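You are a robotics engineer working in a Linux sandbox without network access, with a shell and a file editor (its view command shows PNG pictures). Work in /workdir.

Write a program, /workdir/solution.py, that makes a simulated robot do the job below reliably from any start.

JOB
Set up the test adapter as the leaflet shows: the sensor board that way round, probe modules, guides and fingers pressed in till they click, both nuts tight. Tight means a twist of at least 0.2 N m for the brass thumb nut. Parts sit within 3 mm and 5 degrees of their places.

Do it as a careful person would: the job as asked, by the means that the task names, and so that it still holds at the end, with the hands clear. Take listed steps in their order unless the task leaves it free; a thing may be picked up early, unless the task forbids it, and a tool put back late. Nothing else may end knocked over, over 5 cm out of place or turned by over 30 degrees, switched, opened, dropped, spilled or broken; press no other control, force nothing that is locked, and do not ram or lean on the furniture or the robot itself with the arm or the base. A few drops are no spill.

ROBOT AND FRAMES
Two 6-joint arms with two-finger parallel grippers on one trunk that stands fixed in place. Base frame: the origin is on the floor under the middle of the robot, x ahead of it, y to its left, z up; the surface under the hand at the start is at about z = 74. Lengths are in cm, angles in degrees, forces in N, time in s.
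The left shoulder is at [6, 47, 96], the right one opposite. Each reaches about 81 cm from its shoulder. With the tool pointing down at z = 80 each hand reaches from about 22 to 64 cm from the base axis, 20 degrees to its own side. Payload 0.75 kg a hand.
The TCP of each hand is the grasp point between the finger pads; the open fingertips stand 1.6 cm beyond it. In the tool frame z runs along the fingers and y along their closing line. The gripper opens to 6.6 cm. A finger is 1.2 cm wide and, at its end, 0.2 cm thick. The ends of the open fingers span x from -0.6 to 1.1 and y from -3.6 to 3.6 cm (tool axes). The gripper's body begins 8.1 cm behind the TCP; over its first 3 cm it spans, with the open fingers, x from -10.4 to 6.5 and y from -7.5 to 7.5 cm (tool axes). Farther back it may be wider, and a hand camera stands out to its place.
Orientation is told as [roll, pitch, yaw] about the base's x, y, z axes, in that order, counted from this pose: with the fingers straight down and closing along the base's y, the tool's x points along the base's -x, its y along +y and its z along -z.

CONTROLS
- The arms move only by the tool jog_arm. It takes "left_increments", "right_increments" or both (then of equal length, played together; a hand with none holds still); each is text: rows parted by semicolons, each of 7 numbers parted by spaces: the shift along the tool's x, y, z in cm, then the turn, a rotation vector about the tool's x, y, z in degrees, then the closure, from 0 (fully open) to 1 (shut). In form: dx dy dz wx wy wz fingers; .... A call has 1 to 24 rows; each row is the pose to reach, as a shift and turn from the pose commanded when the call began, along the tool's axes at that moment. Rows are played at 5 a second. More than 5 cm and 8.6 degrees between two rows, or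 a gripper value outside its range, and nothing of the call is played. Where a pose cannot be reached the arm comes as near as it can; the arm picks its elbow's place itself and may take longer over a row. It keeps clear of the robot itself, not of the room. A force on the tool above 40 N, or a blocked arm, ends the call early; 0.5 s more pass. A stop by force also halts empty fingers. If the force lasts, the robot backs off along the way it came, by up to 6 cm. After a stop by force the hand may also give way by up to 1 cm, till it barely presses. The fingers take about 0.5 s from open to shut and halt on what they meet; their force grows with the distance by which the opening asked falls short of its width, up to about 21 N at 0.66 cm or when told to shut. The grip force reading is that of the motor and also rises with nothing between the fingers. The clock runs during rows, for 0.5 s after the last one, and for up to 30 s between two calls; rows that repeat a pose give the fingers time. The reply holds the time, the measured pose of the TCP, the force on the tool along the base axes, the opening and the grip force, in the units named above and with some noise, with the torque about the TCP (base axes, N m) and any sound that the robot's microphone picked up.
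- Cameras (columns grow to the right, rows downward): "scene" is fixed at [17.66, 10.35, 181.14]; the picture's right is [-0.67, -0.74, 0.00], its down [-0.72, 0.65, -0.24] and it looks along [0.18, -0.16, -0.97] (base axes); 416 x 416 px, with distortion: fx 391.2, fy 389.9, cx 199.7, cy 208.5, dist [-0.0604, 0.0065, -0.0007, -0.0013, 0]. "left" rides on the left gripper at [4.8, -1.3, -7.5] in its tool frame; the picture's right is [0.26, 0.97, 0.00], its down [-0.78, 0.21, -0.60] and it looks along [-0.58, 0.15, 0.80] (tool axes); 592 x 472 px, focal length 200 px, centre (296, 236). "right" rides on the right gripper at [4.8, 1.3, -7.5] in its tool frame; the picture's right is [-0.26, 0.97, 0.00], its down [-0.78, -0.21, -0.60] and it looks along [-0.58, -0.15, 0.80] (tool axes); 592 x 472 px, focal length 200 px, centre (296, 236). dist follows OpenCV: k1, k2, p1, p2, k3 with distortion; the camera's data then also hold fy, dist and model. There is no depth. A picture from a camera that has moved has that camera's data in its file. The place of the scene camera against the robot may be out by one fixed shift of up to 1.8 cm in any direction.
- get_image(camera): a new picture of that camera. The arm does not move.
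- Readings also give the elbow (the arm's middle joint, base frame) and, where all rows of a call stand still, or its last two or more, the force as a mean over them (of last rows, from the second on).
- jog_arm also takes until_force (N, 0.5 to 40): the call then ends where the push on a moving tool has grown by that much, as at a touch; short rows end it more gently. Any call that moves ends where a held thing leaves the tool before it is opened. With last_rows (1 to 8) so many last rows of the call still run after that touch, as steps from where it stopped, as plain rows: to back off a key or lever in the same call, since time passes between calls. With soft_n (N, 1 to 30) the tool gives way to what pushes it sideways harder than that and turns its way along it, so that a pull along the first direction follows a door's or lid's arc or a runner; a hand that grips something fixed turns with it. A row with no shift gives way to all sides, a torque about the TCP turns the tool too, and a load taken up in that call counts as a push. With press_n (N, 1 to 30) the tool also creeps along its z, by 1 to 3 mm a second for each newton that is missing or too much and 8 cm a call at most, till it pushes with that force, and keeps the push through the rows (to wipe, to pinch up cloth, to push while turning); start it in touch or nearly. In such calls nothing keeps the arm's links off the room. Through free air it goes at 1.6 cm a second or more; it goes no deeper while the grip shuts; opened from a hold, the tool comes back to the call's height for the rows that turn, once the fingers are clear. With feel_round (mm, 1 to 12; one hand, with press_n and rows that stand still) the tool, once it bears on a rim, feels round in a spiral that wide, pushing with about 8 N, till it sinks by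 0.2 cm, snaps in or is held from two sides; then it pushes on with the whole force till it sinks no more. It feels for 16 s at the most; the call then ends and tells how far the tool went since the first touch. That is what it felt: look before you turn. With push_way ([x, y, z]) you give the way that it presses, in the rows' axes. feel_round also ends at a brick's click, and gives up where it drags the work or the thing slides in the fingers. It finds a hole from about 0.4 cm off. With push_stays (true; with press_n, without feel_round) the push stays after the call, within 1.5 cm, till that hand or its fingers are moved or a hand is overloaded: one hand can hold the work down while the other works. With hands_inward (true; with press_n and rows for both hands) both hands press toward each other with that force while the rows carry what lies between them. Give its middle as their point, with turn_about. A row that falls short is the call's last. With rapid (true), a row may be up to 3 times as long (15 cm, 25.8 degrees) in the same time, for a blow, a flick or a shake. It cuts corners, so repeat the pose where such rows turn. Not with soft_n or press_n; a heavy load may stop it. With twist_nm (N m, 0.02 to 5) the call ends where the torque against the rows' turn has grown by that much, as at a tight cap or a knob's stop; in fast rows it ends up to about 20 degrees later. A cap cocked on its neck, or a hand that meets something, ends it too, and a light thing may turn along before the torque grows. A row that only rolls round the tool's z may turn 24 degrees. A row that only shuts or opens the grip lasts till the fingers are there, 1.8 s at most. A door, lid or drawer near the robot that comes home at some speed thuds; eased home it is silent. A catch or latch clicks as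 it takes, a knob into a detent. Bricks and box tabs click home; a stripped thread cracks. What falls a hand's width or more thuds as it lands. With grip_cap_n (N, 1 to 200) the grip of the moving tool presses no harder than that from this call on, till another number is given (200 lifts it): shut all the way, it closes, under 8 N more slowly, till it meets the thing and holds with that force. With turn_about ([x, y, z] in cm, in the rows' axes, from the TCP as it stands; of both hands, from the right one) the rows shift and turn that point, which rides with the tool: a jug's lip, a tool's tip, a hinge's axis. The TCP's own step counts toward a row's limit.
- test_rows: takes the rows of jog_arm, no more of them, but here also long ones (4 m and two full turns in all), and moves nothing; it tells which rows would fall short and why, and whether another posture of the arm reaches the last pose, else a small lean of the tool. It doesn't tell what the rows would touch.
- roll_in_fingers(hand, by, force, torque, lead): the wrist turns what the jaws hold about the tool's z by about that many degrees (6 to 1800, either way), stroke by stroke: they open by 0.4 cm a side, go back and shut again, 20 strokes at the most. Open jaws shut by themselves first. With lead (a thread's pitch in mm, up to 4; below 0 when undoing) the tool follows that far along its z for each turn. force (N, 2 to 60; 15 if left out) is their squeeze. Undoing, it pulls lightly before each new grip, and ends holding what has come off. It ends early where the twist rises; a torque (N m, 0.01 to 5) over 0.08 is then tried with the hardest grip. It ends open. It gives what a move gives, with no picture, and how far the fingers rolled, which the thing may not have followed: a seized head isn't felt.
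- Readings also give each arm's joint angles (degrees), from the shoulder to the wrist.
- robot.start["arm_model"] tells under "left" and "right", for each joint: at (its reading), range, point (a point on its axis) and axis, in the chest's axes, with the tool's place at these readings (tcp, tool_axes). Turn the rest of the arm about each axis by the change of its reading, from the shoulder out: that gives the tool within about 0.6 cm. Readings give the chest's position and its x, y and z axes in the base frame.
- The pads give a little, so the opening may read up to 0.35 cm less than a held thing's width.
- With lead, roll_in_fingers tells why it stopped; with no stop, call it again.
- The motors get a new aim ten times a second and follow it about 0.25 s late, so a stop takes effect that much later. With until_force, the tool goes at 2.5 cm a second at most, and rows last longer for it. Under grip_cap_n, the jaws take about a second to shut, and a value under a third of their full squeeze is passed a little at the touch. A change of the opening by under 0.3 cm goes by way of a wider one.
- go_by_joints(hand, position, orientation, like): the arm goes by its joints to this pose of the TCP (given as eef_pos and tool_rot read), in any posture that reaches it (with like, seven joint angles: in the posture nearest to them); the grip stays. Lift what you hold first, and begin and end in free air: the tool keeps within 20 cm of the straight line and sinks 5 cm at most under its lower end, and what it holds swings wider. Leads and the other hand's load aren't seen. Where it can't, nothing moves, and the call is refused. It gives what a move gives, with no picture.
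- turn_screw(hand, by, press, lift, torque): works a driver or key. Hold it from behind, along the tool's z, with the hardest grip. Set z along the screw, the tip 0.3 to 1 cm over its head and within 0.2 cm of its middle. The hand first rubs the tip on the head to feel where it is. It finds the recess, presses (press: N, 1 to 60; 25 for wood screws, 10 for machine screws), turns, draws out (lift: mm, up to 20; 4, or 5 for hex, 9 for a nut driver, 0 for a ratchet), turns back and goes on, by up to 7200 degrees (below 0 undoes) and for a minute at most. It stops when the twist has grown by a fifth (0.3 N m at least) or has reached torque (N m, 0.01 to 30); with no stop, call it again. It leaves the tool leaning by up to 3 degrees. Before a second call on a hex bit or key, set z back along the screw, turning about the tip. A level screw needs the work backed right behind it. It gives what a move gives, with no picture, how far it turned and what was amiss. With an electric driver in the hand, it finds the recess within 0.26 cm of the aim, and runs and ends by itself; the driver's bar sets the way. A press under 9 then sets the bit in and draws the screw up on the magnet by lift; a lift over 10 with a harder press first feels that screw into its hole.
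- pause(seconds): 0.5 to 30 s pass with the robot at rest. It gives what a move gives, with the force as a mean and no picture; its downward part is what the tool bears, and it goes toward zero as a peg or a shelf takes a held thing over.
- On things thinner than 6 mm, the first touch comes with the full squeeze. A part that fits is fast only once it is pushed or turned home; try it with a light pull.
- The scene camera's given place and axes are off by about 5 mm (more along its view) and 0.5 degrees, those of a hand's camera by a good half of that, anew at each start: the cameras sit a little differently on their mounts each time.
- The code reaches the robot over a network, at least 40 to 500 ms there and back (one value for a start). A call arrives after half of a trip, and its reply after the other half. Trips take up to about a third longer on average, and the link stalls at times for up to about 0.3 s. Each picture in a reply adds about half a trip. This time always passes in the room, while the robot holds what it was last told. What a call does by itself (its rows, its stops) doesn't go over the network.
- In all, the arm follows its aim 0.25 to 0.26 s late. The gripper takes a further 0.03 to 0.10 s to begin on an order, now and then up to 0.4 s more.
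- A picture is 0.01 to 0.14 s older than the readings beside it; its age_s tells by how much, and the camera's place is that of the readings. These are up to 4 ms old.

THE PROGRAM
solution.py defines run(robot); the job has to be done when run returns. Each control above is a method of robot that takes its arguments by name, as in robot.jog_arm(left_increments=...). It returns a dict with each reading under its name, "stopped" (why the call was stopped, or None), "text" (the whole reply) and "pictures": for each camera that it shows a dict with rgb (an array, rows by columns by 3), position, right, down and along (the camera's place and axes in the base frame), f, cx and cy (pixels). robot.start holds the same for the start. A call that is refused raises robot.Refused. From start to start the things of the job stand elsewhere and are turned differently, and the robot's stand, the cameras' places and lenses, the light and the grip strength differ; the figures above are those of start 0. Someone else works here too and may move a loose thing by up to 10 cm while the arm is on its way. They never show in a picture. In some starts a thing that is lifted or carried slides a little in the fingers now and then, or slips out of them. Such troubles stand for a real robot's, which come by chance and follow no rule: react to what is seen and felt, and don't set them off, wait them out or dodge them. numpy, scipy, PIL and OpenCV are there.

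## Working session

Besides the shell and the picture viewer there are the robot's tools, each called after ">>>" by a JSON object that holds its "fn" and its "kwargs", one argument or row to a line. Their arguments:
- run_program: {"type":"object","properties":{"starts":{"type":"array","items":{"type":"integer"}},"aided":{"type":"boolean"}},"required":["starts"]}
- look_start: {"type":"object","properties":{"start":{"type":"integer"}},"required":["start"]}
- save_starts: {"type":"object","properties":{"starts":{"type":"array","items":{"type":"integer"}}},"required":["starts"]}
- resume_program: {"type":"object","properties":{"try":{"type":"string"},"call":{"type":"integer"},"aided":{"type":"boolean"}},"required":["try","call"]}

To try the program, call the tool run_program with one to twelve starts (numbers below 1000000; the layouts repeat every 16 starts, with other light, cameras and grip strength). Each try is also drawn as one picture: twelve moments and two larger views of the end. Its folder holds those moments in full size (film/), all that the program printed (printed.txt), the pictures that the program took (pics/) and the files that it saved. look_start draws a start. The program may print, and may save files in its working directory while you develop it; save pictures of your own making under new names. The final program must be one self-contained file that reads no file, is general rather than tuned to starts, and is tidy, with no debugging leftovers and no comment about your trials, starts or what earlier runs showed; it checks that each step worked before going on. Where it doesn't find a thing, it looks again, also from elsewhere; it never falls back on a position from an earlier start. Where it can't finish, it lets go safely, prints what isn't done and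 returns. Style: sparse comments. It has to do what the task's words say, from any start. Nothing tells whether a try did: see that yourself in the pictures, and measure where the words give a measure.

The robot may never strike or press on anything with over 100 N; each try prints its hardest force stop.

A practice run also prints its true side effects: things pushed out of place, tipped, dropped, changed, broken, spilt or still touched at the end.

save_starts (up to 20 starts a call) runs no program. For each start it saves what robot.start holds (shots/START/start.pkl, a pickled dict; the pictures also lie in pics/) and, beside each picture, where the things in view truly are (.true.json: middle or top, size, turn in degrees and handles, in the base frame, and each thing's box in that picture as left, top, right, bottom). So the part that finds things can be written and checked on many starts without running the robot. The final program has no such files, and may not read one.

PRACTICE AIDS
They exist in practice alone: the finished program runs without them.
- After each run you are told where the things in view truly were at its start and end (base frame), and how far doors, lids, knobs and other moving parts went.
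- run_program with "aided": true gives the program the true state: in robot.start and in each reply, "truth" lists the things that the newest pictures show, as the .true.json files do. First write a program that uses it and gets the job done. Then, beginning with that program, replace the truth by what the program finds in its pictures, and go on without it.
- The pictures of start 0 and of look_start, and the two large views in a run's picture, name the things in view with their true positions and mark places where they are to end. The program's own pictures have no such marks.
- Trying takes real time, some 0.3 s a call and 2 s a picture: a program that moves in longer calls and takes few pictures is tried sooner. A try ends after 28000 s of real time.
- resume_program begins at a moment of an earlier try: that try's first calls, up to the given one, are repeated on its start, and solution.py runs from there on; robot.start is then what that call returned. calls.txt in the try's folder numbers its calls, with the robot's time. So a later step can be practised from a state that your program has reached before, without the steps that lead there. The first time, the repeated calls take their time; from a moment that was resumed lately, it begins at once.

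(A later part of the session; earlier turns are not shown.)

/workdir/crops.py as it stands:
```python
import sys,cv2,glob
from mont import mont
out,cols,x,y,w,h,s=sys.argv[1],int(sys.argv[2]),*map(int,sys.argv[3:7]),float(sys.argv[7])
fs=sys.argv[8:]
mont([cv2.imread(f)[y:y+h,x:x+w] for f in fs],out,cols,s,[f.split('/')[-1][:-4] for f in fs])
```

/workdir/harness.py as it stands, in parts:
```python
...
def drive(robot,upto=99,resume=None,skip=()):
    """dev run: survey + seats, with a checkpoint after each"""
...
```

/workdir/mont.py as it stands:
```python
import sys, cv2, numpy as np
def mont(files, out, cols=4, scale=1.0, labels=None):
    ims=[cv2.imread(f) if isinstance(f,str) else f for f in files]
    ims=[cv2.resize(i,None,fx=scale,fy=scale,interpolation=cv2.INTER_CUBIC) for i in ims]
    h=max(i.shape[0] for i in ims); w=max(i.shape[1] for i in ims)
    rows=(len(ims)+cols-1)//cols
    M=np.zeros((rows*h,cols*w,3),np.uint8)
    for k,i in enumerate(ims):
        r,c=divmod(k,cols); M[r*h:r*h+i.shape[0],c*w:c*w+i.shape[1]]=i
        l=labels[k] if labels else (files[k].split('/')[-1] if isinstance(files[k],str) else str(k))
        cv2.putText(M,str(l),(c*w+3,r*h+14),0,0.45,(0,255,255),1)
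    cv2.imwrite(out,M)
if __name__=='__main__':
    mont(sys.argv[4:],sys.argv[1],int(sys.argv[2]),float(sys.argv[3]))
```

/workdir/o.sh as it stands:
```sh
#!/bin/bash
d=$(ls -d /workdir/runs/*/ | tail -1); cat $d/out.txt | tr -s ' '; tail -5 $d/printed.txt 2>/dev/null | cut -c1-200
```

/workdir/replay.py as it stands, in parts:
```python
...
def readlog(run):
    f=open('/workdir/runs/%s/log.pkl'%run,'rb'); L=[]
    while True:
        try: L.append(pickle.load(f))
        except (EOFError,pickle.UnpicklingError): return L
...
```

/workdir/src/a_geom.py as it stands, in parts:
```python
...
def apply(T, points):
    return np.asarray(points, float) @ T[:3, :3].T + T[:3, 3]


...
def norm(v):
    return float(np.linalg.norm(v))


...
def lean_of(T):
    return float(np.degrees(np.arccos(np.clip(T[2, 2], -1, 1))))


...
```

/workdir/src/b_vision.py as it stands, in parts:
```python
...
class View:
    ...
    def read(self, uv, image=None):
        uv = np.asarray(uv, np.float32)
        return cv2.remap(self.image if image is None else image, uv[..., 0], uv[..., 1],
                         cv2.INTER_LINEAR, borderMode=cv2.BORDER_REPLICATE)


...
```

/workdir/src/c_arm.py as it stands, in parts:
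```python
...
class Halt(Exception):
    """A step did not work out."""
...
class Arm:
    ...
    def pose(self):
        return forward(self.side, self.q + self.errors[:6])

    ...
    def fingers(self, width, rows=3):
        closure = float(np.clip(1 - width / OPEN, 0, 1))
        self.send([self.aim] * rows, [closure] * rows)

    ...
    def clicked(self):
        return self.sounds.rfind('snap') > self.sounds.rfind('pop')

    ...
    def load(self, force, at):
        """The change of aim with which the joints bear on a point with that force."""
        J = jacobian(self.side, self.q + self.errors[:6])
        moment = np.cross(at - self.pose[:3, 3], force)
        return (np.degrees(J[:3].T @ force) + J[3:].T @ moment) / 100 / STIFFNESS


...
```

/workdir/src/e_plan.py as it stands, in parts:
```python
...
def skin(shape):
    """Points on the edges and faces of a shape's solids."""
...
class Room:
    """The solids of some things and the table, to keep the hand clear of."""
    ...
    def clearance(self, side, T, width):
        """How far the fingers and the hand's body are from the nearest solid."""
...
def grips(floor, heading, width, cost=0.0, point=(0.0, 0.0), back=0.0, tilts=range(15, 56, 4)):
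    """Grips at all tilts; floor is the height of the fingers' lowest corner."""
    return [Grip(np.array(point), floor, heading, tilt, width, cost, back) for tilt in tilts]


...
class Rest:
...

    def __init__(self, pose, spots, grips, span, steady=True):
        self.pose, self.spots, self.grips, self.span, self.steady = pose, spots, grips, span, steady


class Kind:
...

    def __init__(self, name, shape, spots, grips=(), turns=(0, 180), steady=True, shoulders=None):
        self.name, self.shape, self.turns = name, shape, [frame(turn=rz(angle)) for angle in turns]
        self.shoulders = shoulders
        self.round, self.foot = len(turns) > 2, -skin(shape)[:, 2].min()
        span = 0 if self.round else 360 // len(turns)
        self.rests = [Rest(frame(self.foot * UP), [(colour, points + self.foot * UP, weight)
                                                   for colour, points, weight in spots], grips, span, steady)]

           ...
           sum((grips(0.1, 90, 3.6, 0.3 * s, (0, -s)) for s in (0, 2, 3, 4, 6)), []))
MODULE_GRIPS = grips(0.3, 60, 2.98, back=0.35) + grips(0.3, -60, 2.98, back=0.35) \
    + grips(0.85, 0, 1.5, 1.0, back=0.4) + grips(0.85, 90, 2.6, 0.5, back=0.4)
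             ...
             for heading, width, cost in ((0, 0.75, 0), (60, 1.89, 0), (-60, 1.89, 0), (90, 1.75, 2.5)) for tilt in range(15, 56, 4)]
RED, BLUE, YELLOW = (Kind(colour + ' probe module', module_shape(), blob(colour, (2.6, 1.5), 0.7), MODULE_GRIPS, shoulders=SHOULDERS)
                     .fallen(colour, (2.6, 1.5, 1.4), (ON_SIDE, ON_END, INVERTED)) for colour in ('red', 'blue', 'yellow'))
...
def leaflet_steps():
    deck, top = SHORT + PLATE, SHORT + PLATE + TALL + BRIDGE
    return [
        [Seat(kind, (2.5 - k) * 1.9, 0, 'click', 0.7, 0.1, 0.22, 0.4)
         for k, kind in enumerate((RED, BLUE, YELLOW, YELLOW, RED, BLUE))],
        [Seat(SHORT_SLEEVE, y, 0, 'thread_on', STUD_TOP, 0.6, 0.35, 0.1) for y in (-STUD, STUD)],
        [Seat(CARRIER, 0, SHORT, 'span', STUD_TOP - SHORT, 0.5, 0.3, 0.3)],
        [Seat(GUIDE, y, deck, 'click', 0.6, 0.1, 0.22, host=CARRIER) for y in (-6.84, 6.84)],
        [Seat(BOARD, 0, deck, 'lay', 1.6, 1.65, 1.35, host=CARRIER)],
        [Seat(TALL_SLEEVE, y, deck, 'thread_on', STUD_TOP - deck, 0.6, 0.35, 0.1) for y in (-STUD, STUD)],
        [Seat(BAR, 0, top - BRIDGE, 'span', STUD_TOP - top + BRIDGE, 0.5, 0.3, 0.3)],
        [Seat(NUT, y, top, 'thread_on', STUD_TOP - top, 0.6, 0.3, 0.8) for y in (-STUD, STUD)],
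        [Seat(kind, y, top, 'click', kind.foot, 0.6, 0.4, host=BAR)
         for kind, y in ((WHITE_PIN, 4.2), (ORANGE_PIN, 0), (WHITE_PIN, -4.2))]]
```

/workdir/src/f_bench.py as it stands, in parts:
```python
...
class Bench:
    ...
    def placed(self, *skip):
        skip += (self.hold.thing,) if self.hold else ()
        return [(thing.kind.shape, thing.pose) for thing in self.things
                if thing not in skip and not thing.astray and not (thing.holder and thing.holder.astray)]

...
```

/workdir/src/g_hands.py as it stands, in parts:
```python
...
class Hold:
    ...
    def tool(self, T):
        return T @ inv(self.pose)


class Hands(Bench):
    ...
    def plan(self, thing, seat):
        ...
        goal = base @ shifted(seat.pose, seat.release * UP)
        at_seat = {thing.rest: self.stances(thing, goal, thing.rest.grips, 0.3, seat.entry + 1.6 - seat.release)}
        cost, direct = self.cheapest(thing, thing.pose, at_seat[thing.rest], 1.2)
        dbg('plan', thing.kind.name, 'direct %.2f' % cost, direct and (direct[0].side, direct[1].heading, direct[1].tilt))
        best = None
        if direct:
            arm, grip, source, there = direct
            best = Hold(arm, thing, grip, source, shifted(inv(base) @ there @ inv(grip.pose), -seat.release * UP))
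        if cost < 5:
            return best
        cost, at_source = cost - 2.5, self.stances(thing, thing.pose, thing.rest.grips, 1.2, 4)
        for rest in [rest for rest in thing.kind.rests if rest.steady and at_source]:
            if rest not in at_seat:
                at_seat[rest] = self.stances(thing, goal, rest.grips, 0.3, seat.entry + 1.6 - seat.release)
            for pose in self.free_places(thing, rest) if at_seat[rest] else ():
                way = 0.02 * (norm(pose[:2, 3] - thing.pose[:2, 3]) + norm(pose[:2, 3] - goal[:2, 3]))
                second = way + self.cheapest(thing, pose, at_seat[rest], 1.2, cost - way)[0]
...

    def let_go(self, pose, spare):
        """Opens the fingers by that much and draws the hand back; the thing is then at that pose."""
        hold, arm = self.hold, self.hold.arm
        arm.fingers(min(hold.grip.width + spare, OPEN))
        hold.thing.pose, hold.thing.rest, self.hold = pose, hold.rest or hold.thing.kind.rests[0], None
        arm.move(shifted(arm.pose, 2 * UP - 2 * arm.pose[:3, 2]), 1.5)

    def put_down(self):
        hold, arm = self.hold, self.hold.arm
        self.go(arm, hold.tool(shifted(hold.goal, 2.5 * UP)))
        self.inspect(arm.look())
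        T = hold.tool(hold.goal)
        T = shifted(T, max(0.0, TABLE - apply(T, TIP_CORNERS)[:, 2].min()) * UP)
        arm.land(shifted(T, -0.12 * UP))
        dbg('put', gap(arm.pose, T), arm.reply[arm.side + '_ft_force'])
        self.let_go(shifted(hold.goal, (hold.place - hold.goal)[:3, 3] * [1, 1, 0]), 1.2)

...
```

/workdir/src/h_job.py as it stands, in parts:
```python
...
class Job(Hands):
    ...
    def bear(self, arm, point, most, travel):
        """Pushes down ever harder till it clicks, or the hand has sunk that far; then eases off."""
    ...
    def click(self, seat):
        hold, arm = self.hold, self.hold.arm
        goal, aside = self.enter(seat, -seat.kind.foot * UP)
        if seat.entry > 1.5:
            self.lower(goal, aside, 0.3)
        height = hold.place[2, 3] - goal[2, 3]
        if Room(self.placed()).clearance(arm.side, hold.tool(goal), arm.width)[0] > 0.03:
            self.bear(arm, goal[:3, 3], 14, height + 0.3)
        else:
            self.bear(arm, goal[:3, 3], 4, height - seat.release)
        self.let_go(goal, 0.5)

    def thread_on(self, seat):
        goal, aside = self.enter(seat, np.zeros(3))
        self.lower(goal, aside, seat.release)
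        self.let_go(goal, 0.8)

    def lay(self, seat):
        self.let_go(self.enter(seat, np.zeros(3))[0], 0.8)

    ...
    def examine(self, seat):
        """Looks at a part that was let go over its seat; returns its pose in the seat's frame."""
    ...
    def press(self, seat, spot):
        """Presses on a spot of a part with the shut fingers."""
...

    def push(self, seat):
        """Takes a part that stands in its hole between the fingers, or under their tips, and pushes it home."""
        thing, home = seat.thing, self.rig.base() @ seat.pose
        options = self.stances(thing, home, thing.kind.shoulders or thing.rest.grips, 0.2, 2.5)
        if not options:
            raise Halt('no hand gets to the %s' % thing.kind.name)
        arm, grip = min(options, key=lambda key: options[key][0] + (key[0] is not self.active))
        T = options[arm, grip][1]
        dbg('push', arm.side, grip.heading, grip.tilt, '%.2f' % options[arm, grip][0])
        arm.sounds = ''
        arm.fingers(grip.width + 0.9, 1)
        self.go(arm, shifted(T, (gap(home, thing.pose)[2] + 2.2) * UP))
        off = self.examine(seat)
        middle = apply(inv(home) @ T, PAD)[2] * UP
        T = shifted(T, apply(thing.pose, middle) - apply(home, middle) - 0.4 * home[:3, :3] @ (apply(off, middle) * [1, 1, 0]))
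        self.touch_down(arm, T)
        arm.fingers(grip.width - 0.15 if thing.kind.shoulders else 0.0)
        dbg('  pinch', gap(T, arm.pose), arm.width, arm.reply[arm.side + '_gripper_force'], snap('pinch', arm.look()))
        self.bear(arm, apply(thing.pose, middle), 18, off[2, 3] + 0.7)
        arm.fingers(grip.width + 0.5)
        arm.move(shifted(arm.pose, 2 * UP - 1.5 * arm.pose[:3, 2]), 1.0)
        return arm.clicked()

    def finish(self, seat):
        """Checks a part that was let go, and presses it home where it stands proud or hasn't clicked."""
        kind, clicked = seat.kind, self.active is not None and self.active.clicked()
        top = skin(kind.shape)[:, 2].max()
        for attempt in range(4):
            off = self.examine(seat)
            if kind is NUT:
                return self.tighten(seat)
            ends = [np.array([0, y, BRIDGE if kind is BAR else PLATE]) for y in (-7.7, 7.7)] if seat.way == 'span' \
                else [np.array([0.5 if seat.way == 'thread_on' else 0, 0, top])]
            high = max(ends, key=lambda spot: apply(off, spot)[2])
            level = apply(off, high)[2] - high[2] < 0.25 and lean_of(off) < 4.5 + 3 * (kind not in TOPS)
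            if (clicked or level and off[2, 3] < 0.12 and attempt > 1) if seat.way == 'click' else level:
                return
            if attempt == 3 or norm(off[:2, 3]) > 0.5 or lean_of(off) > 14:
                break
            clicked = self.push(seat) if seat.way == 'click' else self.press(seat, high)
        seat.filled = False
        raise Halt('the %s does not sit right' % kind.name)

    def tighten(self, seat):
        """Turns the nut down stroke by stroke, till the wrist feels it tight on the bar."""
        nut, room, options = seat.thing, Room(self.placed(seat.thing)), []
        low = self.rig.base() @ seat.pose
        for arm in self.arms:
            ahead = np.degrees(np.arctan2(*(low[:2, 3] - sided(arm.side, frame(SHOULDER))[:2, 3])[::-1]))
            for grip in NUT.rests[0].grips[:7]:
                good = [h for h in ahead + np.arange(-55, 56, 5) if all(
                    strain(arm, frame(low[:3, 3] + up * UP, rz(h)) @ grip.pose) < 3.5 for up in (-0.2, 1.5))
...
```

View /workdir/v/a.png

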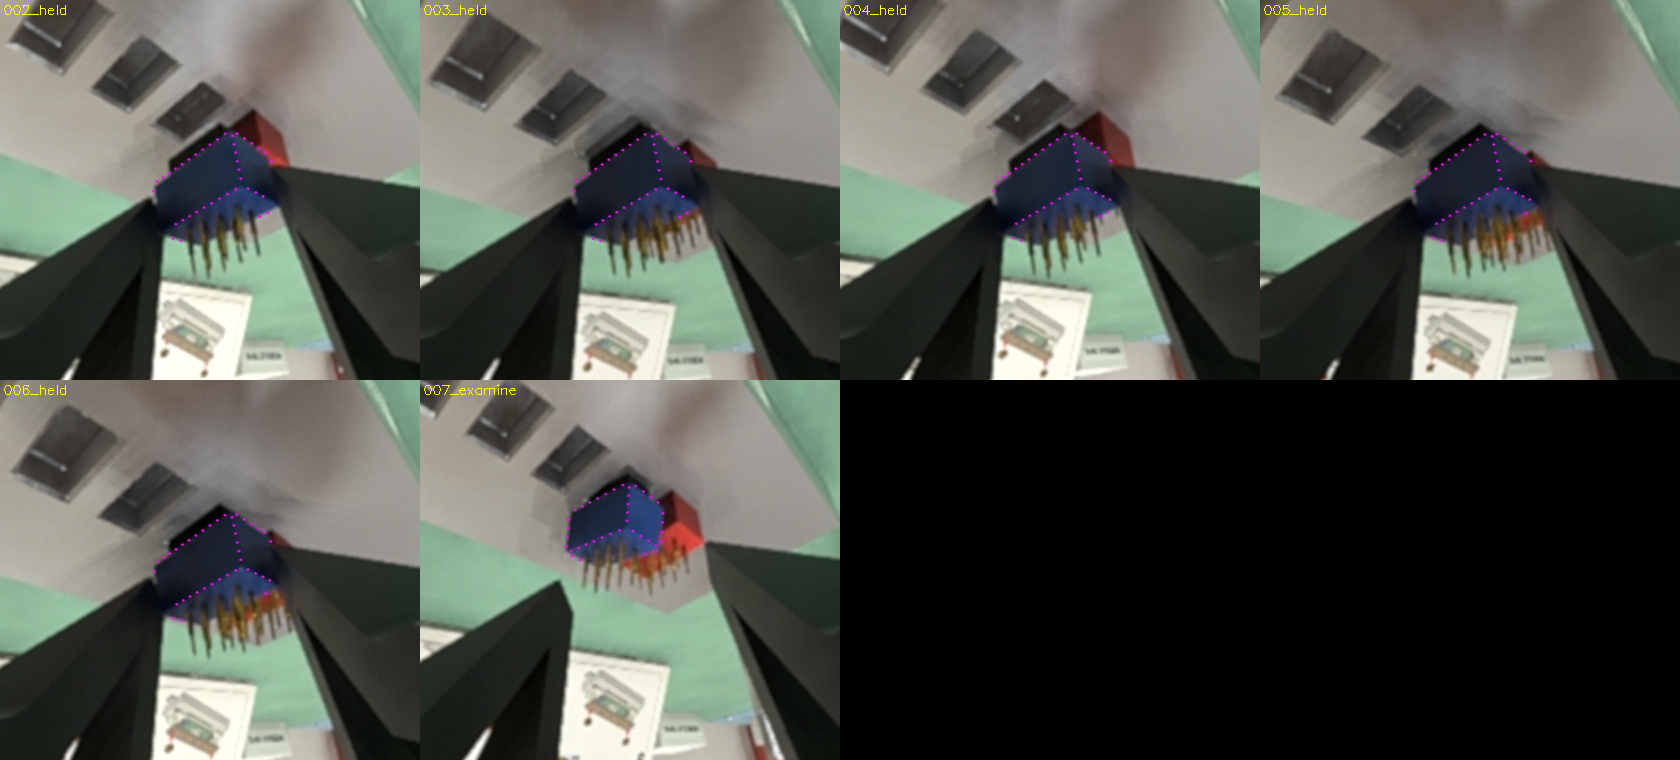

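```bash
cd /workdir; cat > ed.py <<'E'
def sub(f,a,b):
    f='/workdir/src/'+[x for x in __import__('os').listdir('/workdir/src') if x.startswith(f)][0]
    s=open(f).read(); assert s.count(a)==1,(f,s.count(a),a); open(f,'w').write(s.replace(a,b))
def cut(f,a,b,new=''):
    f='/workdir/src/'+[x for x in __import__('os').listdir('/workdir/src') if x.startswith(f)][0]
    s=open(f).read(); assert s.count(a)==1,(f,s.count(a),a); i=s.index(a); j=s.index(b,i+1) if b else len(s); open(f,'w').write(s[:i]+new+s[j:])
E
python3 - <<'E'
from ed import *
sub('e_',"""steady=True, shoulders=None):""","steady=True):")
sub('e_',"        self.shoulders = shoulders\n","")
cut('e_',"MODULE_GRIPS = ","RED, BLUE, YELLOW =","""MODULE_GRIPS = grips(1.6, 0, 0.75, back=0.1) + grips(1.6, 90, 1.75, 2.5, back=-0.1) \\
    + grips(1.6, 63, 1.9, 1.5, back=-0.1) + grips(1.6, -63, 1.9, 1.5, back=-0.1)
""")
sub('e_',", shoulders=SHOULDERS)",")")
sub('e_',"'click', 0.7, 0.1, 0.22, 0.4)","'click', 0.7, 0.1, 0.22)")
cut('h_',"    def push(self, seat):","    def finish(self")
cut('h_',"        if Room(self.placed()).clearance(arm.side, hold.tool(goal)","    def thread_on","""        self.bear(arm, goal[:3, 3], 20, height + 0.5)
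        if not arm.clicked():
            raise Halt('the %s does not click' % seat.kind.name)
        self.let_go(goal)

""")
cut('h_',"    def finish(self","    def tighten",'''    def finish(self, seat):
        """Checks a part that was let go, and presses it down where it hangs on a stud."""
        kind = seat.kind
        for attempt in range(4):
            off = self.examine(seat)
            if kind is NUT:
                return self.tighten(seat)
            if seat.way == 'click':
                if self.active.clicked():
                    return
                break
            ends = [np.array([0, y, TOPS[kind]]) for y in (-7.7, 7.7)] if seat.way == 'span' \\
                else [np.array([0.5 if seat.way == 'thread_on' else 0, 0, skin(kind.shape)[:, 2].max()])]
            high = max(ends, key=lambda spot: apply(off, spot)[2])
            if norm(off[:2, 3]) > 0.5:
                break
            if apply(off, high)[2] - high[2] < 0.25 and lean_of(off) < 4.5 + 3 * (kind not in TOPS):
                return
            if attempt < 3:
                self.press(seat, high)
        seat.filled = False
        raise Halt('the %s does not sit right' % kind.name)

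''')
sub('h_',"""seat.release)
        self.let_go(goal, 0.8)""","""seat.release)
        self.let_go(goal)""")
sub('h_',"np.zeros(3))[0], 0.8)","np.zeros(3))[0])")
sub('h_',"self.let_go(goal, 0.5)","self.let_go(goal)")
sub('g_',"[1, 1, 0]), 1.2)","[1, 1, 0]))")
cut('g_',"    def let_go(self","        hold.thing.pose, hold.thing.rest, self.hold = pose",'''    def let_go(self, pose):
        """Opens the fingers as far as there is room and draws the hand back; the thing is then at that pose."""
        hold, arm, room = self.hold, self.hold.arm, Room(self.placed())
        widths = np.minimum(hold.grip.width + np.array([0.5, 0.8, 1.1, 1.4]), OPEN)
        clear = np.array([room.clearance(arm.side, arm.pose, width)[0] for width in widths])
        dbg('  open', clear)
        arm.fingers(widths[clear >= min(0.15, clear[0] - 0.03)].max())
''')
sub('g_',"if cost < 5:","if cost < 5.5:")
E
grep -n "let_go" src/*.py; cat > exp.py <<'E'
def run(robot): drive(robot,6,('031_start0','s0'))
E
```

```text
src/g_hands.py:135:    def let_go(self, pose):
src/g_hands.py:153:        self.let_go(shifted(hold.goal, (hold.place - hold.goal)[:3, 3] * [1, 1, 0]))
src/h_job.py:100:        self.let_go(goal)
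src/h_job.py:105:        self.let_go(goal)
src/h_job.py:108:        self.let_go(self.enter(seat, np.zeros(3))[0])
src/h_job.py:129:                return self.let_go(goal)
```

>>> {"fn": "resume_program", "kwargs": {
  "try": "031_start0",
  "call": 69
}}

```text
start 0: the program ran to its end; ended at 532 s after 269 calls; force stops 3, the hardest at 40 N; side effects: none; picture: runs/033_start0/film.png
truly, at the start (base frame, cm): white board carrier middle [38.7, 26.1, 75.8], turned -106.0 degrees; green sensor board middle [47.1, 23.7, 76.0], turned -106.0 degrees; brown bridge bar middle [54.7, 21.5, 75.7], turned -106.0 degrees; short black sleeve middle [43.7, -11.7, 74.9], turned -129.0 degrees; tall silver sleeve middle [43.5, -0.1, 75.5], turned -101.0 degrees; short black sleeve middle [50.0, 2.5, 74.9], turned -61.0 degrees; tall silver sleeve middle [39.8, -7.6, 75.5], turned -73.0 degrees; red probe module middle [46.1, -18.8, 76.1], turned -107.0 degrees; blue probe module middle [43.3, -28.0, 76.1], turned -107.0 degrees; yellow probe module middle [51.6, -20.5, 76.1], turned -107.0 degrees; yellow probe module middle [50.2, -25.1, 76.1], turned -107.0 degrees; red probe module middle [44.7, -23.4, 76.1], turned -107.0 degrees; blue probe module middle [41.9, -32.6, 76.1], turned -107.0 degrees; black board guide middle [48.9, -29.7, 75.7], turned -107.0 degrees; brass thumb nut middle [62.6, -40.3, 74.7], turned -94.0 degrees; black board guide middle [47.5, -34.3, 75.7], turned -107.0 degrees
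truly, at the end (base frame, cm): white board carrier middle [38.7, 26.1, 75.8], turned -106.0 degrees; green sensor board middle [47.1, 23.7, 76.0], turned -106.0 degrees; brown bridge bar middle [54.7, 21.5, 75.7], turned -106.0 degrees; short black sleeve middle [43.7, -11.7, 74.9], turned -129.0 degrees; tall silver sleeve middle [43.5, -0.1, 75.5], turned -101.0 degrees; short black sleeve middle [50.0, 2.5, 74.9], turned -61.0 degrees; tall silver sleeve middle [39.8, -7.6, 75.5], turned -73.0 degrees; red probe module middle [58.4, 0.5, 77.2], turned -90.0 degrees; blue probe module middle [58.5, -1.4, 77.1], turned -88.0 degrees; yellow probe module middle [58.4, -3.3, 77.2], turned -89.0 degrees; yellow probe module middle [58.5, -5.2, 77.1], turned -90.0 degrees; red probe module middle [58.4, -7.1, 77.1], turned -91.0 degrees; blue probe module middle [58.5, -9.0, 77.1], turned -89.0 degrees; black board guide middle [49.0, -29.6, 75.7], turned -107.0 degrees; brass thumb nut middle [62.6, -40.3, 74.7], turned -94.0 degrees; black board guide middle [47.6, -34.2, 75.7], turned -107.0 degrees
red probe module: the red probe module does not click
red probe module: the red probe module does not click
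red probe module: the right arm was stopped on its way
red probe module: the right arm was stopped on its way
red probe module: the right arm was stopped on its way
red probe module: the right arm was stopped on its way
```

```bash
cd /workdir; ./o.sh | grep -v "^ base\|^go " | cut -c1-150 | head -150
```

```text
===== blue probe module [0. 2.85 0. ] attempt 0 call 0
plan blue probe module direct 4.24 ('right', 63, 47)
sight blue probe module share 0.73 n 245 tint 0.99 [ 0.04 0.05 -0.07 -0.12 -0.06 -0.11]
 reland [-0.17 0.13 -0.15 0.09 0.17 0.16]
grip 1.59 of 1.90 [-0.14 -0. -0.03 -0.13 0.26 -0.02]
 held 0.80 0.87 n 44 [ 0. 0.03 0.01 0.22 -0.5 0.31] 1.59
 held 0.71 0.75 n 37 [-0.01 0.03 0.08 -0.15 -0.9 -0.08] 1.59
land 0 (0, 0) miss [ 0.08 -0.19] z 0.30 3.8 [-0.18 -0.18 -0.39]
 held 0.76 0.77 n 40 [-0.04 0.04 0.14 -0.27 -0.03 -0.19] 1.59
 seen [ 0.19 -0.19 0.27]
land 1 (0, 0) miss [ 0.08 -0.01] z -0.02 4.2 [ 0.23 -0.27 0. ]
 push 4 0 [ 0.12 0.06 -0.18] 7.7
 push 5 -4 [ 0.02 -0.05 -0.34] 8.7
 held 0.72 0.77 n 38 [-0.07 0.01 0.19 -0.99 -2.13 -0.91] 1.58
 seen [ 0.14 0.13 -0.42]
 bear 4 -0.06 [-8.1, -5.0, 10.8]
 bear 6 -0.08 [-2.4, -1.1, 10.1]
 bear 8 -0.10 [-3.3, -1.1, 12.0]
 << 23 jog_arm None heard: snap
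 bear 10 -0.41 [-6.1, -2.4, 14.3]
 open [0.1 0.03 0.03 0.11]
examine ['0.84', '0.85', '0.70', '0.45', '0.41', '0.49', '0.45', '0.52'] 25 [-0.03 0.03 0.01 0.79 0.29 2.52] snap
CHECKPOINT s1 call 27 t 174.4
cpu 3 wall 28
===== yellow probe module [0. 0.95 0. ] attempt 0 call 27
plan yellow probe module direct 3.21 ('right', 0, 43)
sight yellow probe module share 0.79 n 162 tint 1.00 [ 0.01 0.05 0.02 -0.03 0.05 -0.04]
 reland [-0.11 -0.11 0. -0.25 -0.06 -0.28]
grip 0.50 of 0.75 [-0.08 -0.01 0.02 0.06 0.08 -0.02]
 held 0.68 0.69 n 29 [-0.05 -0.01 -0.08 0. -0.2 -0.03] 0.5
 held 0.70 0.78 n 30 [-0.07 -0.01 -0.06 0.02 -0.22 -0.01] 0.5
land 0 (0, 0) miss [0.15 0.05] z 0.67 2.3 [ 0.42 -0.23 0.14]
 held 0.68 0.79 n 35 [-0.1 -0.02 0.18 0.02 4.09 -0.03] 0.5
 seen [0.04 0.12 0.51]
land 1 (0, 0) miss [-0.13 -0.14] z -0.09 4.2 [-0.12 -0.16 -0.03]
 held 0.73 0.75 n 32 [-0.1 -0.02 0.18 0.02 4.45 -0.02] 0.5
 seen [-0.03 -0.16 -0.09]
land 2 (0, 0) miss [-0.06 -0.02] z -0.08 3.8 [-0.13 0.15 0.1 ]
 push 4 0 [ 0.11 -0.08 -0.22] 6.2
 held 0.65 0.77 n 34 [-0.04 -0.01 0.16 0.01 -1.55 -0.01] 0.5
 seen [ 0.35 -0.04 -0.23]
 bear 4 -0.04 [-8.2, -9.7, 8.9]
 bear 6 -0.05 [-5.4, -6.2, 8.4]
 bear 8 -0.10 [3.2, 5.3, 10.6]
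 bear 10 -0.21 [4.2, 4.0, 10.0]
 << 54 jog_arm None heard: snap
 bear 12 -0.46 [2.5, 2.7, 12.2]
 open [ 0.25 0.11 -0.02 -0.16]
examine ['0.90', '0.89', '0.66', '0.67', '0.39', '0.39', '0.66', '0.70'] 26 [-0. -0.04 -0.07 0.37 -0.65 -0.78] snap
CHECKPOINT s2 call 58 t 218.4
cpu 6 wall 61
===== yellow probe module [ 0. -0.95 0. ] attempt 0 call 58
plan yellow probe module direct 2.34 ('right', 0, 39)
sight yellow probe module share 0.81 n 159 tint 1.00 [-0.03 0.03 -0. 0.06 0.03 0.11]
 reland [-0.12 0.14 -0.11 0.21 0.12 0.14]
grip 0.50 of 0.75 [ 0.03 -0.1 0.06 0.07 -0.01 -0.05]
 held 0.63 0.65 n 26 [-0.17 -0. -0.03 -0.01 0.4 -0.01] 0.5
 held 0.69 0.74 n 29 [-0.18 -0.01 -0.01 0.01 0.75 -0.02] 0.5
land 0 (0, 0) miss [ 0.23 -0.06] z 0.79 2.6 [ 0.26 -0.5 -0.24]
 held 0.67 0.71 n 28 [-0.19 -0.02 0.01 0.01 0.74 -0.03] 0.5
 seen [0.22 0.11 0.78]
land 1 (0, 0) miss [-0.16 0.02] z -0.03 2.9 [ 0.16 -0.14 -0.16]
 held 0.69 0.68 n 29 [-0.13 -0.02 0.05 0.02 -2.18 -0.03] 0.5
 seen [-0.04 -0.05 -0.05]
land 2 (0, 0) miss [-0. -0.05] z 0.07 2.8 [ 0.14 -0.37 -0.12]
 push 4 0 [ 0.01 -0.08 -0.15] 8.2
 push 5 -4 [ 0.04 -0.13 -0.19] 7.2
 push 5 3 [ 0.1 -0.09 -0.33] 6.9
 held 0.73 0.77 n 31 [-0.14 -0.02 0.06 0.01 -3.65 -0.04] 0.5
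 seen [ 0.18 -0.04 -0.32]
 bear 4 -0.02 [4.2, 4.9, 8.4]
 bear 6 -0.11 [7.7, 9.7, 10.8]
 bear 8 -0.18 [-2.4, -3.7, 9.4]
 << 85 jog_arm None heard: snap
 bear 10 -0.35 [-3.7, -5.1, 10.9]
 open [ 0.21 0.08 -0.06 -0.2 ]
examine ['0.88', '0.86', '0.51', '0.56', '0.40', '0.30', '0.76', '0.55'] 25 [ 0.02 -0.02 -0.04 0.29 0.68 -0.79] snap
CHECKPOINT s3 call 89 t 260.8
cpu 9 wall 100
===== red probe module [ 0. -2.85 0. ] attempt 0 call 89
plan red probe module direct 1.74 ('right', 0, 31)
sight red probe module share 0.74 n 211 tint 0.72 [-0.05 0.03 -0.03 0.01 -0.01 -0.11]
grip 0.51 of 0.75 [-0.03 0.1 -0.01 -0.13 -0.04 -0.04]
 held 0.72 0.74 n 30 [-0.07 -0.01 -0.06 0. 1.81 -0.01] 0.51
 held 0.65 0.78 n 33 [-0.16 -0.01 0.28 0.02 4.01 -0.02] 0.51
land 0 (0, 0) miss [-0.01 -0.13] z 0.56 3.1 [-0.04 -0.28 0.15]
 held 0.78 0.79 n 32 [-0.18 -0.01 0.29 0.02 4.08 -0.01] 0.51
 seen [ 0.09 -0.12 0.55]
land 1 (0, 0) miss [ 0.08 -0.05] z 0.15 3.4 [ 0.09 -0.23 0.29]
 push 4 0 [-0.01 -0.1 -0.22] 5.4
 held 0.80 0.80 n 32 [-0.19 -0.01 0.31 0.02 3.74 -0.02] 0.51
 seen [ 0.02 -0.06 -0.24]
 bear 4 -0.05 [6.0, 7.7, 7.9]
 bear 6 -0.09 [8.1, 8.9, 8.3]
 bear 8 -0.15 [7.3, 6.8, 8.1]
 bear 10 -0.22 [1.5, 1.5, 9.3]
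 bear 12 -0.35 [4.9, 4.2, 12.2]
 bear 14 -0.51 [3.7, 3.2, 14.4]
 bear 16 -0.55 [4.7, 5.4, 15.7]
 bear 18 -0.56 [-2.3, -2.2, 19.0]
 bear 20 -0.56 [0.7, -1.0, 18.9]
HALT the red probe module does not click
===== red probe module [ 0. -2.85 0. ] attempt 1 call 115
 held 0.45 0.78 n 28 [-0.3 -0.01 0.34 0.02 -9.52 -0.02] 0.52
 held 0.80 0.80 n 28 [-0.29 -0.02 0.33 0.02 -9.52 -0.01] 0.52
put [ 0.05 0.02 0.2 0.24 0.02 -0.32] [-1.2, -1.6, 2.8]
 open [2.36 2.36 2.34 2.2 ]
plan red probe module direct 1.53 ('right', 0, 31)
sight red probe module share 0.75 n 32 tint 0.73 [-0.23 0.07 -0.01 -0. -0. -0.87]
grip 0.50 of 0.75 [ 0.05 -0.05 -0.06 0.09 -0.14 -0.16]
 held 0.66 0.82 n 33 [-0.2 -0.01 0.41 0.02 2.01 -0. ] 0.5
 held 0.80 0.81 n 32 [-0.2 -0.01 0.44 0.02 2.65 -0.01] 0.5
land 0 (0, 0) miss [-0.06 0.05] z 0.42 1.8 [ 0.19 -0.18 -0.02]
 held 0.80 0.81 n 32 [-0.22 -0.01 0.45 0.02 2.75 -0.01] 0.5
 seen [-0.09 -0.01 0.43]
land 1 (0, 0) miss [ 0.13 -0.11] z -0.11 2.5 [ 0.09 -0.28 0.14]
 held 0.77 0.77 n 30 [-0.21 -0.03 0.45 0.04 3.58 -0.04] 0.5
 seen [ 0.1 -0.01 -0.12]
land 2 (0, 0) miss [-0.09 0.06] z -0.14 6.3 [-0.18 -0.06 0.06]
 push 4 0 [ 0.03 -0.05 -0.28] 6.9
 held 0.75 0.75 n 30 [-0.21 -0.03 0.44 0.04 3.62 -0.04] 0.5
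 seen [ 0.02 -0. -0.25]
 bear 4 -0.04 [-0.9, 0.9, 8.3]
 bear 6 -0.21 [3.9, 4.2, 9.2]
 bear 8 -0.27 [3.9, 2.5, 11.2]
 bear 10 -0.47 [3.9, 3.3, 10.9]
 bear 12 -0.52 [1.2, 1.1, 14.2]
 bear 14 -0.52 [1.2, 0.5, 16.0]
 bear 16 -0.52 [2.0, -0.4, 18.5]
 bear 18 -0.52 [-1.3, -3.4, 19.2]
 bear 20 -0.54 [2.8, 1.7, 21.0]
HALT the red probe module does not click
===== red probe module [ 0. -2.85 0. ] attempt 2 call 152
 << 154 jog_arm stopped in row 6 (right hand): the force on the tool passed its limit at 40 N (the readings are from after the stop); the commanded po
HALT the right arm was stopped on its way
===== red probe module [ 0. -2.85 0. ] attempt 3 call 154
 held 0.52 0.71 n 24 [-0.53 0.01 0.59 -0. -7.57 0.01] 0.51
 held 0.74 0.87 n 28 [ -0.23 -0. 0.62 0.02 -20.41 0. ] 0.51
put [ 0. 0.11 0.39 0.34 0.11 -0.12] [-6.2, -5.5, 2.3]
 open [2.62 2.62 2.62 2.51]
plan red probe module direct 1.53 ('right', 0, 31)
sight red probe module share 0.72 n 30 tint 0.67 [-0.26 0.09 -0. -0. -0. -0.84]
grip 0.51 of 0.75 [ 0.05 0.11 0.17 0.22 -0.07 -0.15]
 held 0.66 0.76 n 25 [-0.17 -0. -0.11 0. 0.1 0.01] 0.51
 held 0.66 0.79 n 31 [-0.24 -0. 0.17 0. 3.04 0. ] 0.5
land 0 (0, 0) miss [-0.31 0.11] z -0.00 2.5 [-0.21 0.39 0.1 ]
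 held 0.77 0.79 n 30 [-0.26 -0.01 0.2 0.01 2.92 -0.01] 0.5
 seen [-0.28 -0.09 -0.02]
land 1 (0, 0) miss [ 0.12 -0.12] z -0.22 4.6 [-0.19 0.32 0.06]
 held 0.76 0.76 n 30 [-0.25 -0.03 0.19 0.03 3.76 -0.04] 0.5
```

```bash
cd /workdir; ./o.sh | grep -v "^ base" | cut -c1-260 | sed -n '/attempt 3 call 154/,$p' | head -110; python3 crops.py v/a.png 4 380 180 420 380 1.0 $(ls runs/033_start0/s/*.jpg | sed -n '21,32p')
```

```text
===== red probe module [ 0. -2.85 0. ] attempt 3 call 154
 held 0.52 0.71 n 24 [-0.53 0.01 0.59 -0. -7.57 0.01] 0.51
go right [45.72 -5.01 81.14] floor 81.0 least 2.70 wanted 1.00 9
 held 0.74 0.87 n 28 [ -0.23 -0. 0.62 0.02 -20.41 0. ] 0.51
put [ 0. 0.11 0.39 0.34 0.11 -0.12] [-6.2, -5.5, 2.3]
 open [2.62 2.62 2.62 2.51]
plan red probe module direct 1.53 ('right', 0, 31)
go right [46.26 -5.13 82.29] floor 81.0 least 1.00 wanted 0.90 12
sight red probe module share 0.72 n 30 tint 0.67 [-0.26 0.09 -0. -0. -0. -0.84]
grip 0.51 of 0.75 [ 0.05 0.11 0.17 0.22 -0.07 -0.15]
 held 0.66 0.76 n 25 [-0.17 -0. -0.11 0. 0.1 0.01] 0.51
go right [58.79 -6.66 81.82] floor 81.0 least 0.74 wanted 0.65 10
 held 0.66 0.79 n 31 [-0.24 -0. 0.17 0. 3.04 0. ] 0.5
land 0 (0, 0) miss [-0.31 0.11] z -0.00 2.5 [-0.21 0.39 0.1 ]
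 held 0.77 0.79 n 30 [-0.26 -0.01 0.2 0.01 2.92 -0.01] 0.5
 seen [-0.28 -0.09 -0.02]
land 1 (0, 0) miss [ 0.12 -0.12] z -0.22 4.6 [-0.19 0.32 0.06]
 held 0.76 0.76 n 30 [-0.25 -0.03 0.19 0.03 3.76 -0.04] 0.5
 seen [ 0.08 -0. -0.22]
 bear 4 -0.23 [5.1, 5.6, 8.8]
 bear 6 -0.25 [2.1, 0.4, 9.3]
 bear 8 -0.30 [8.1, 7.3, 10.1]
 bear 10 -0.49 [-0.9, -2.8, 11.7]
 << 183 jog_arm None heard: snap
 bear 12 -0.57 [5.2, 3.0, 13.9]
 open [ 0.23 0.1 -0.04 -0.18]
 << 186 jog_arm stopped in row 5 (right hand): the held thing left the tool; the commanded pose is now the measured one stopped in row 5 (right hand): the held thing left the tool; the commanded pose is now the measured one
HALT the right arm was stopped on its way
===== red probe module [ 0. -2.85 0. ] attempt 4 call 186
plan red probe module direct inf
 staged 7.44 right 63 27 [46.6 -5. 74.7] 0
go right [59.22 -6.71 83.79] floor 81.0 least 1.00 wanted 0.90 25
sight red probe module share 0.80 n 20 tint 0.94 [-0.01 -0.03 -0. 0. 0. 1.15]
 reland [ 0.14 -0.01 0.27 0.36 -0.29 0.27]
grip 1.59 of 1.90 [ 0.08 -0.04 0.14 -0.11 -0.11 -0.1 ]
 << 198 jog_arm stopped in row 6 (right hand): the force on the tool passed its limit at 40 N (the readings are from after the stop); the commanded pose is now the measured one stopped in row 6 (right hand): the force on the tool passed its limit at 40 N (the 
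HALT the right arm was stopped on its way
===== red probe module [ 0. -2.85 0. ] attempt 5 call 198
 << 201 jog_arm stopped in row 5 (right hand): the force on the tool passed its limit at 40 N (the readings are from after the stop); the commanded pose is now the measured one heard: pop | stopped in row 5 (right hand): the force on the tool passed its limit 
HALT the right arm was stopped on its way
===== red probe module [ 0. -2.85 0. ] attempt 6 call 201
 held 0.34 0.77 n 27 [ -0.24 0.01 -0.21 -0.38 -18.14 -0.76] 1.59
go right [46.69 -4.84 80.51] floor 81.0 least 2.70 wanted 1.00 11
 held 0.72 0.73 n 26 [ -0.23 -0. -0.2 -0.15 -18.43 -0.49] 1.61
put [-0.04 0.02 -0.11 -0.08 0.1 0.26] [2.0, 2.7, 6.3]
 open [2.24 2.11 1.97 1.9 ]
plan red probe module direct 1.53 ('right', 0, 31)
go right [46.31 -5.02 82.29] floor 81.0 least 1.00 wanted 0.90 36
sight red probe module share 0.72 n 29 tint 0.69 [-0.04 0.01 -0.01 -0. -0. -1.1 ]
 reland [ 0.03 0.15 0.09 0.28 -0.58 0.07]
grip 0.51 of 0.75 [-0.2 -0.11 -0.08 -0.32 0.21 0.08]
 held 0.47 0.58 n 25 [ 0.05 -0.01 0.07 0.01 2.15 -0.03] 0.5
go right [58.84 -6.65 82.08] floor 81.0 least 0.74 wanted 0.65 10
 held 0.59 0.64 n 26 [ 0.05 -0.01 0.08 0.01 2.21 -0.03] 0.5
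land 0 (0, 0) miss [-0.19 -0.04] z 0.13 3.9 [-0.23 0.1 -0.07]
 held 0.68 0.71 n 29 [ 0.04 -0.03 0.09 0.03 2.39 -0.05] 0.5
 seen [-0.14 -0.19 0.14]
land 1 (0, 0) miss [-0.08 0.05] z -0.08 7.5 [-0.42 -0.04 0.38]
 push 4 0 [-0.04 -0.03 -0.29] 10.5
 held 0.65 0.71 n 28 [ 0.03 -0.01 0.12 0. 2.48 -0.02] 0.5
 seen [-0.05 0.02 -0.3 ]
 bear 4 -0.01 [1.4, 2.0, 10.1]
 bear 6 -0.09 [-0.2, 0.0, 11.5]
 << 232 jog_arm None heard: snap
 bear 8 -0.28 [0.6, -0.7, 11.2]
 open [ 0.3 0.16 0.03 -0.11]
examine ['0.84', '0.83', '0.66', '0.47', '0.47', '0.46', '0.64', '0.62'] 23 [ 0. -0.06 -0.05 1.64 -0.61 -0.73] snap
CHECKPOINT s4 call 236 t 478.7
cpu 24 wall 262
===== blue probe module [ 0. -4.75 0. ] attempt 0 call 236
plan blue probe module direct 1.64 ('right', 0, 27)
go right [ 42.49 -32.26 82.76] floor 81.0 least 1.00 wanted 0.90 16
sight blue probe module share 0.79 n 177 tint 0.76 [ 0.01 -0.04 0.01 0.03 0. 0.07]
 reland [ 0.07 0.09 0.11 0.2 -0.41 0.24]
grip 0.50 of 0.75 [-0.31 -0.19 -0.19 -0.39 0.34 -0.13]
 held 0.46 0.51 n 19 [ 0.08 -0. -0.01 0.01 0.68 -0. ] 0.5
go right [59.06 -8.56 82.02] floor 86.0 least 0.74 wanted 0.66 22
 held 0.58 0.56 n 23 [ 0.06 -0. -0.02 0. 1.16 -0.01] 0.5
land 0 (0, 0) miss [-0.18 -0.03] z 0.10 3.6 [-0.53 0.4 0.17]
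 held 0.59 0.61 n 24 [ 0.05 -0.02 -0.02 0.02 1.05 -0.04] 0.5
 seen [-0.12 -0.15 0.12]
land 1 (0, 0) miss [0.17 0.03] z 0.02 9.3 [-0.31 -0.31 0.32]
 held 0.54 0.53 n 21 [ 0.05 -0.01 -0.02 0.02 1.01 -0.03] 0.5
 seen [0.08 0.15 0.04]
land 2 (0, 0) miss [ 0.13 -0. ] z 0.03 6.5 [-0.07 -0.59 0.28]
 push 4 0 [ 0.09 0.06 -0.01] 11.3
 push 5 -4 [ 0. 0.02 -0.05] 13.4
 push 5 3 [-0.03 0.05 -0.23] 10.4
 held 0.62 0.65 n 25 [ 0.05 -0.02 -0.01 0.02 0.92 -0.03] 0.49
 seen [-0.02 0.03 -0.22]
 bear 4 -0.03 [-2.8, -0.2, 10.3]
 << 261 jog_arm None heard: snap
 bear 6 -0.29 [-7.2, -7.1, 9.0]
 open [ 0.2 0.07 -0.07 -0.2 ]
examine ['0.84', '0.82', '0.54', '0.55', '0.47', '0.45', '0.53', '0.67'] 25 [ 0.01 -0.03 -0.04 0.1 -0.53 -0.23] snap
CHECKPOINT s5 call 265 t 522.1
cpu 27 wall 297
go right [ 24. -56. 100.] floor 81.0 least 1.00 wanted 0.90 24
END calls 269
red probe module: the red probe module does not click
red probe module: the right arm was stopped on its way
red probe module: the right arm was stopped on its way
red probe module: the right arm was stopped on its way
red probe module: the right arm was stopped on its way
```

View /workdir/v/a.png

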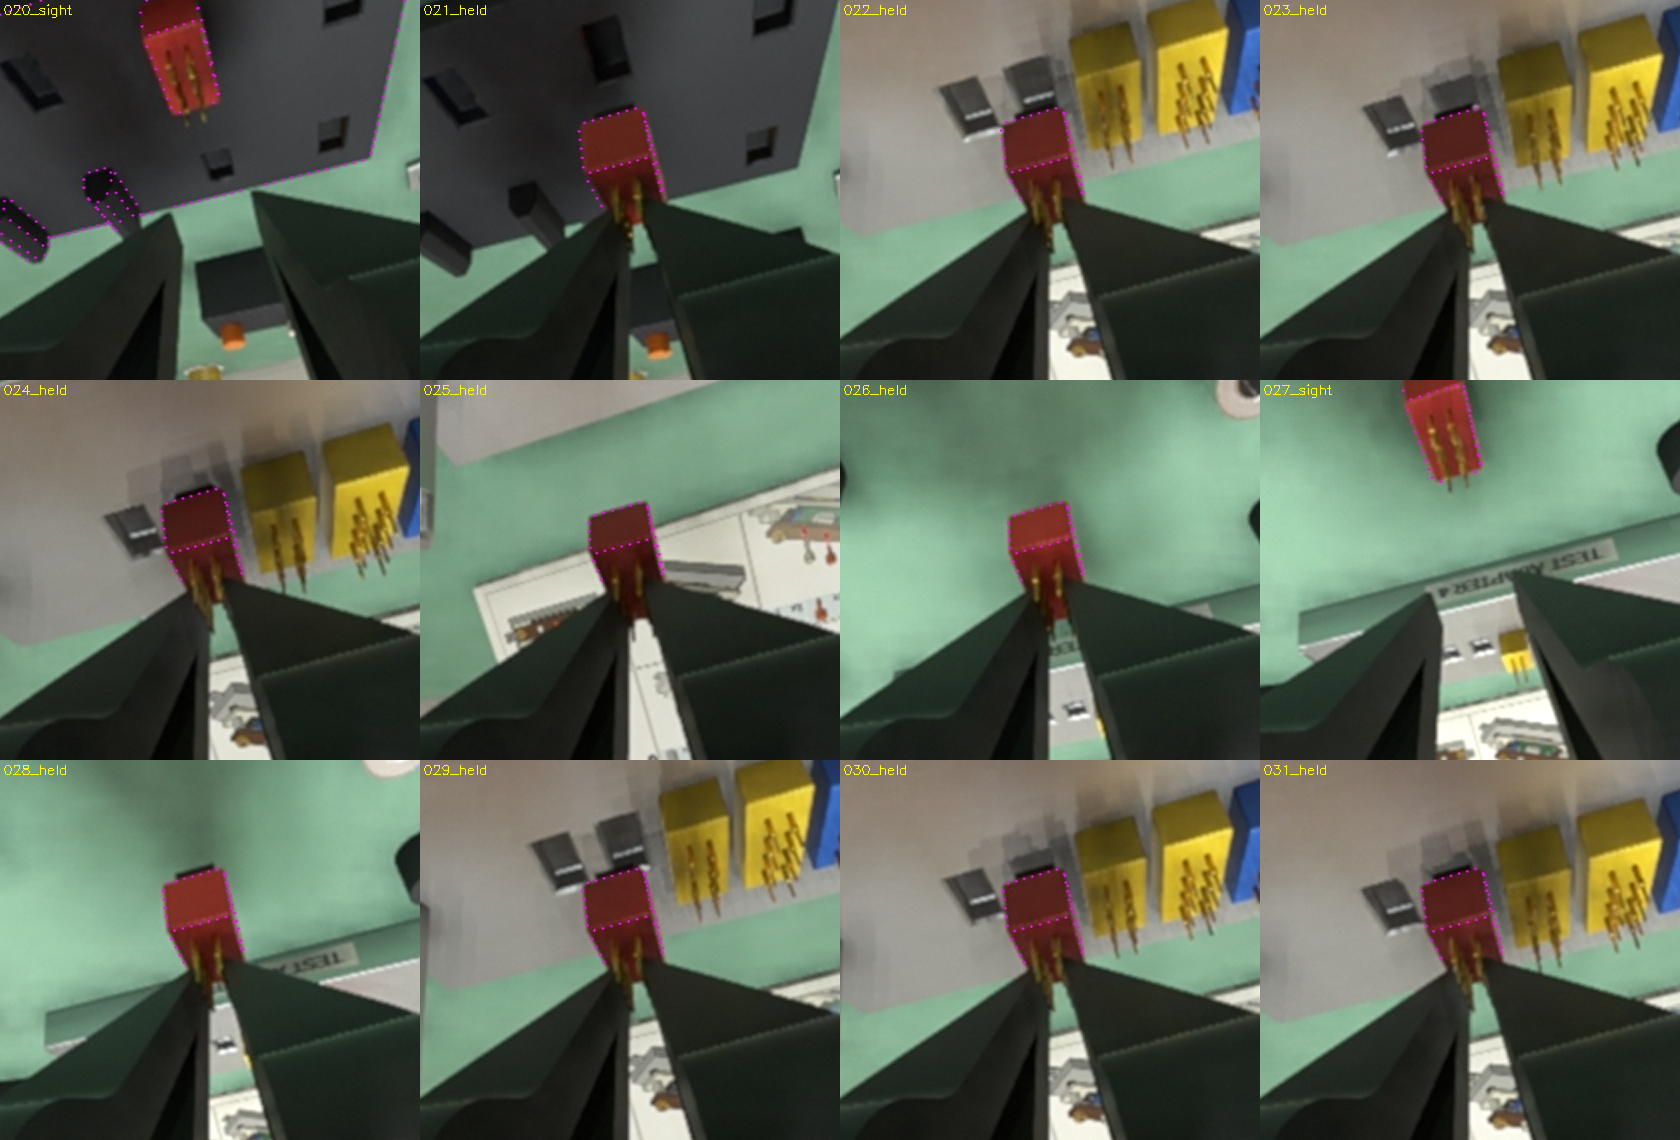

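```bash
cd /workdir; cat replay.py dev.py | head -70; cat > t22.py <<'E'
exec(open('dev.py').read())
import replay
L=replay.readlog('033_start0')
job,seats=load(None,'033_start0','s3')
arm=job.arms[1]
pics=[(i,e[2]['pictures']['right']) for i,e in enumerate(L) if e[0]=='get_image']
print([i for i,_ in pics])
E
python3 t22.py
```

```text
import pickle,os,sys
def readlog(run):
    f=open('/workdir/runs/%s/log.pkl'%run,'rb'); L=[]
    while True:
        try: L.append(pickle.load(f))
        except (EOFError,pickle.UnpicklingError): return L
class Done(BaseException): pass
class Fake:
    class Refused(Exception): pass
    def __init__(s,run): s.L=readlog(run); s.start=s.L[0][2]; s.k=0
    def __getattr__(s,name):
        def call(**kw):
            s.k+=1
            if s.k>=len(s.L): raise Done()
            n,k,r=s.L[s.k]; assert n==name,(s.k,n,name)
            if 'refused' in r: raise s.Refused(r['refused'])
            return r
        return call
exec(open('/workdir/harness.py').read())
import replay
say=print
def snap(*a,**k): pass
def draw(view,items,s=2,box=None,gam=1,others=()):
    im=view.rgb[:,:,::-1]
    if gam!=1: im=(255*(im/255.)**gam).astype(np.uint8)
    x0,y0,w,h=box or (0,0,im.shape[1],im.shape[0])
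    im=cv2.resize(im[y0:y0+h,x0:x0+w],None,fx=s,fy=s,interpolation=cv2.INTER_CUBIC)
    for k,(shape,T) in enumerate(items):
        p,t,w=visible_edges(view,shape,T,others,pitch=3)
        for u in (view.project(apply(T,p))+0.5-[x0,y0])*s-0.5:
            cv2.circle(im,(int(round(u[0]*16)),int(round(u[1]*16))),10,[(0,0,255),(255,0,255),(0,255,255),(255,255,0)][k%4],-1,cv2.LINE_AA,4)
    return im
[3, 9, 11, 14, 19, 27, 31, 37, 39, 42, 45, 49, 58, 61, 67, 69, 72, 75, 81, 89, 92, 96, 98, 101, 105, 118, 120, 126, 130, 132, 135, 138, 142, 158, 160, 166, 170, 172, 175, 178, 193, 205, 207, 214, 220, 222, 225, 229, 236, 239, 245, 247, 250, 253, 259, 265]
```

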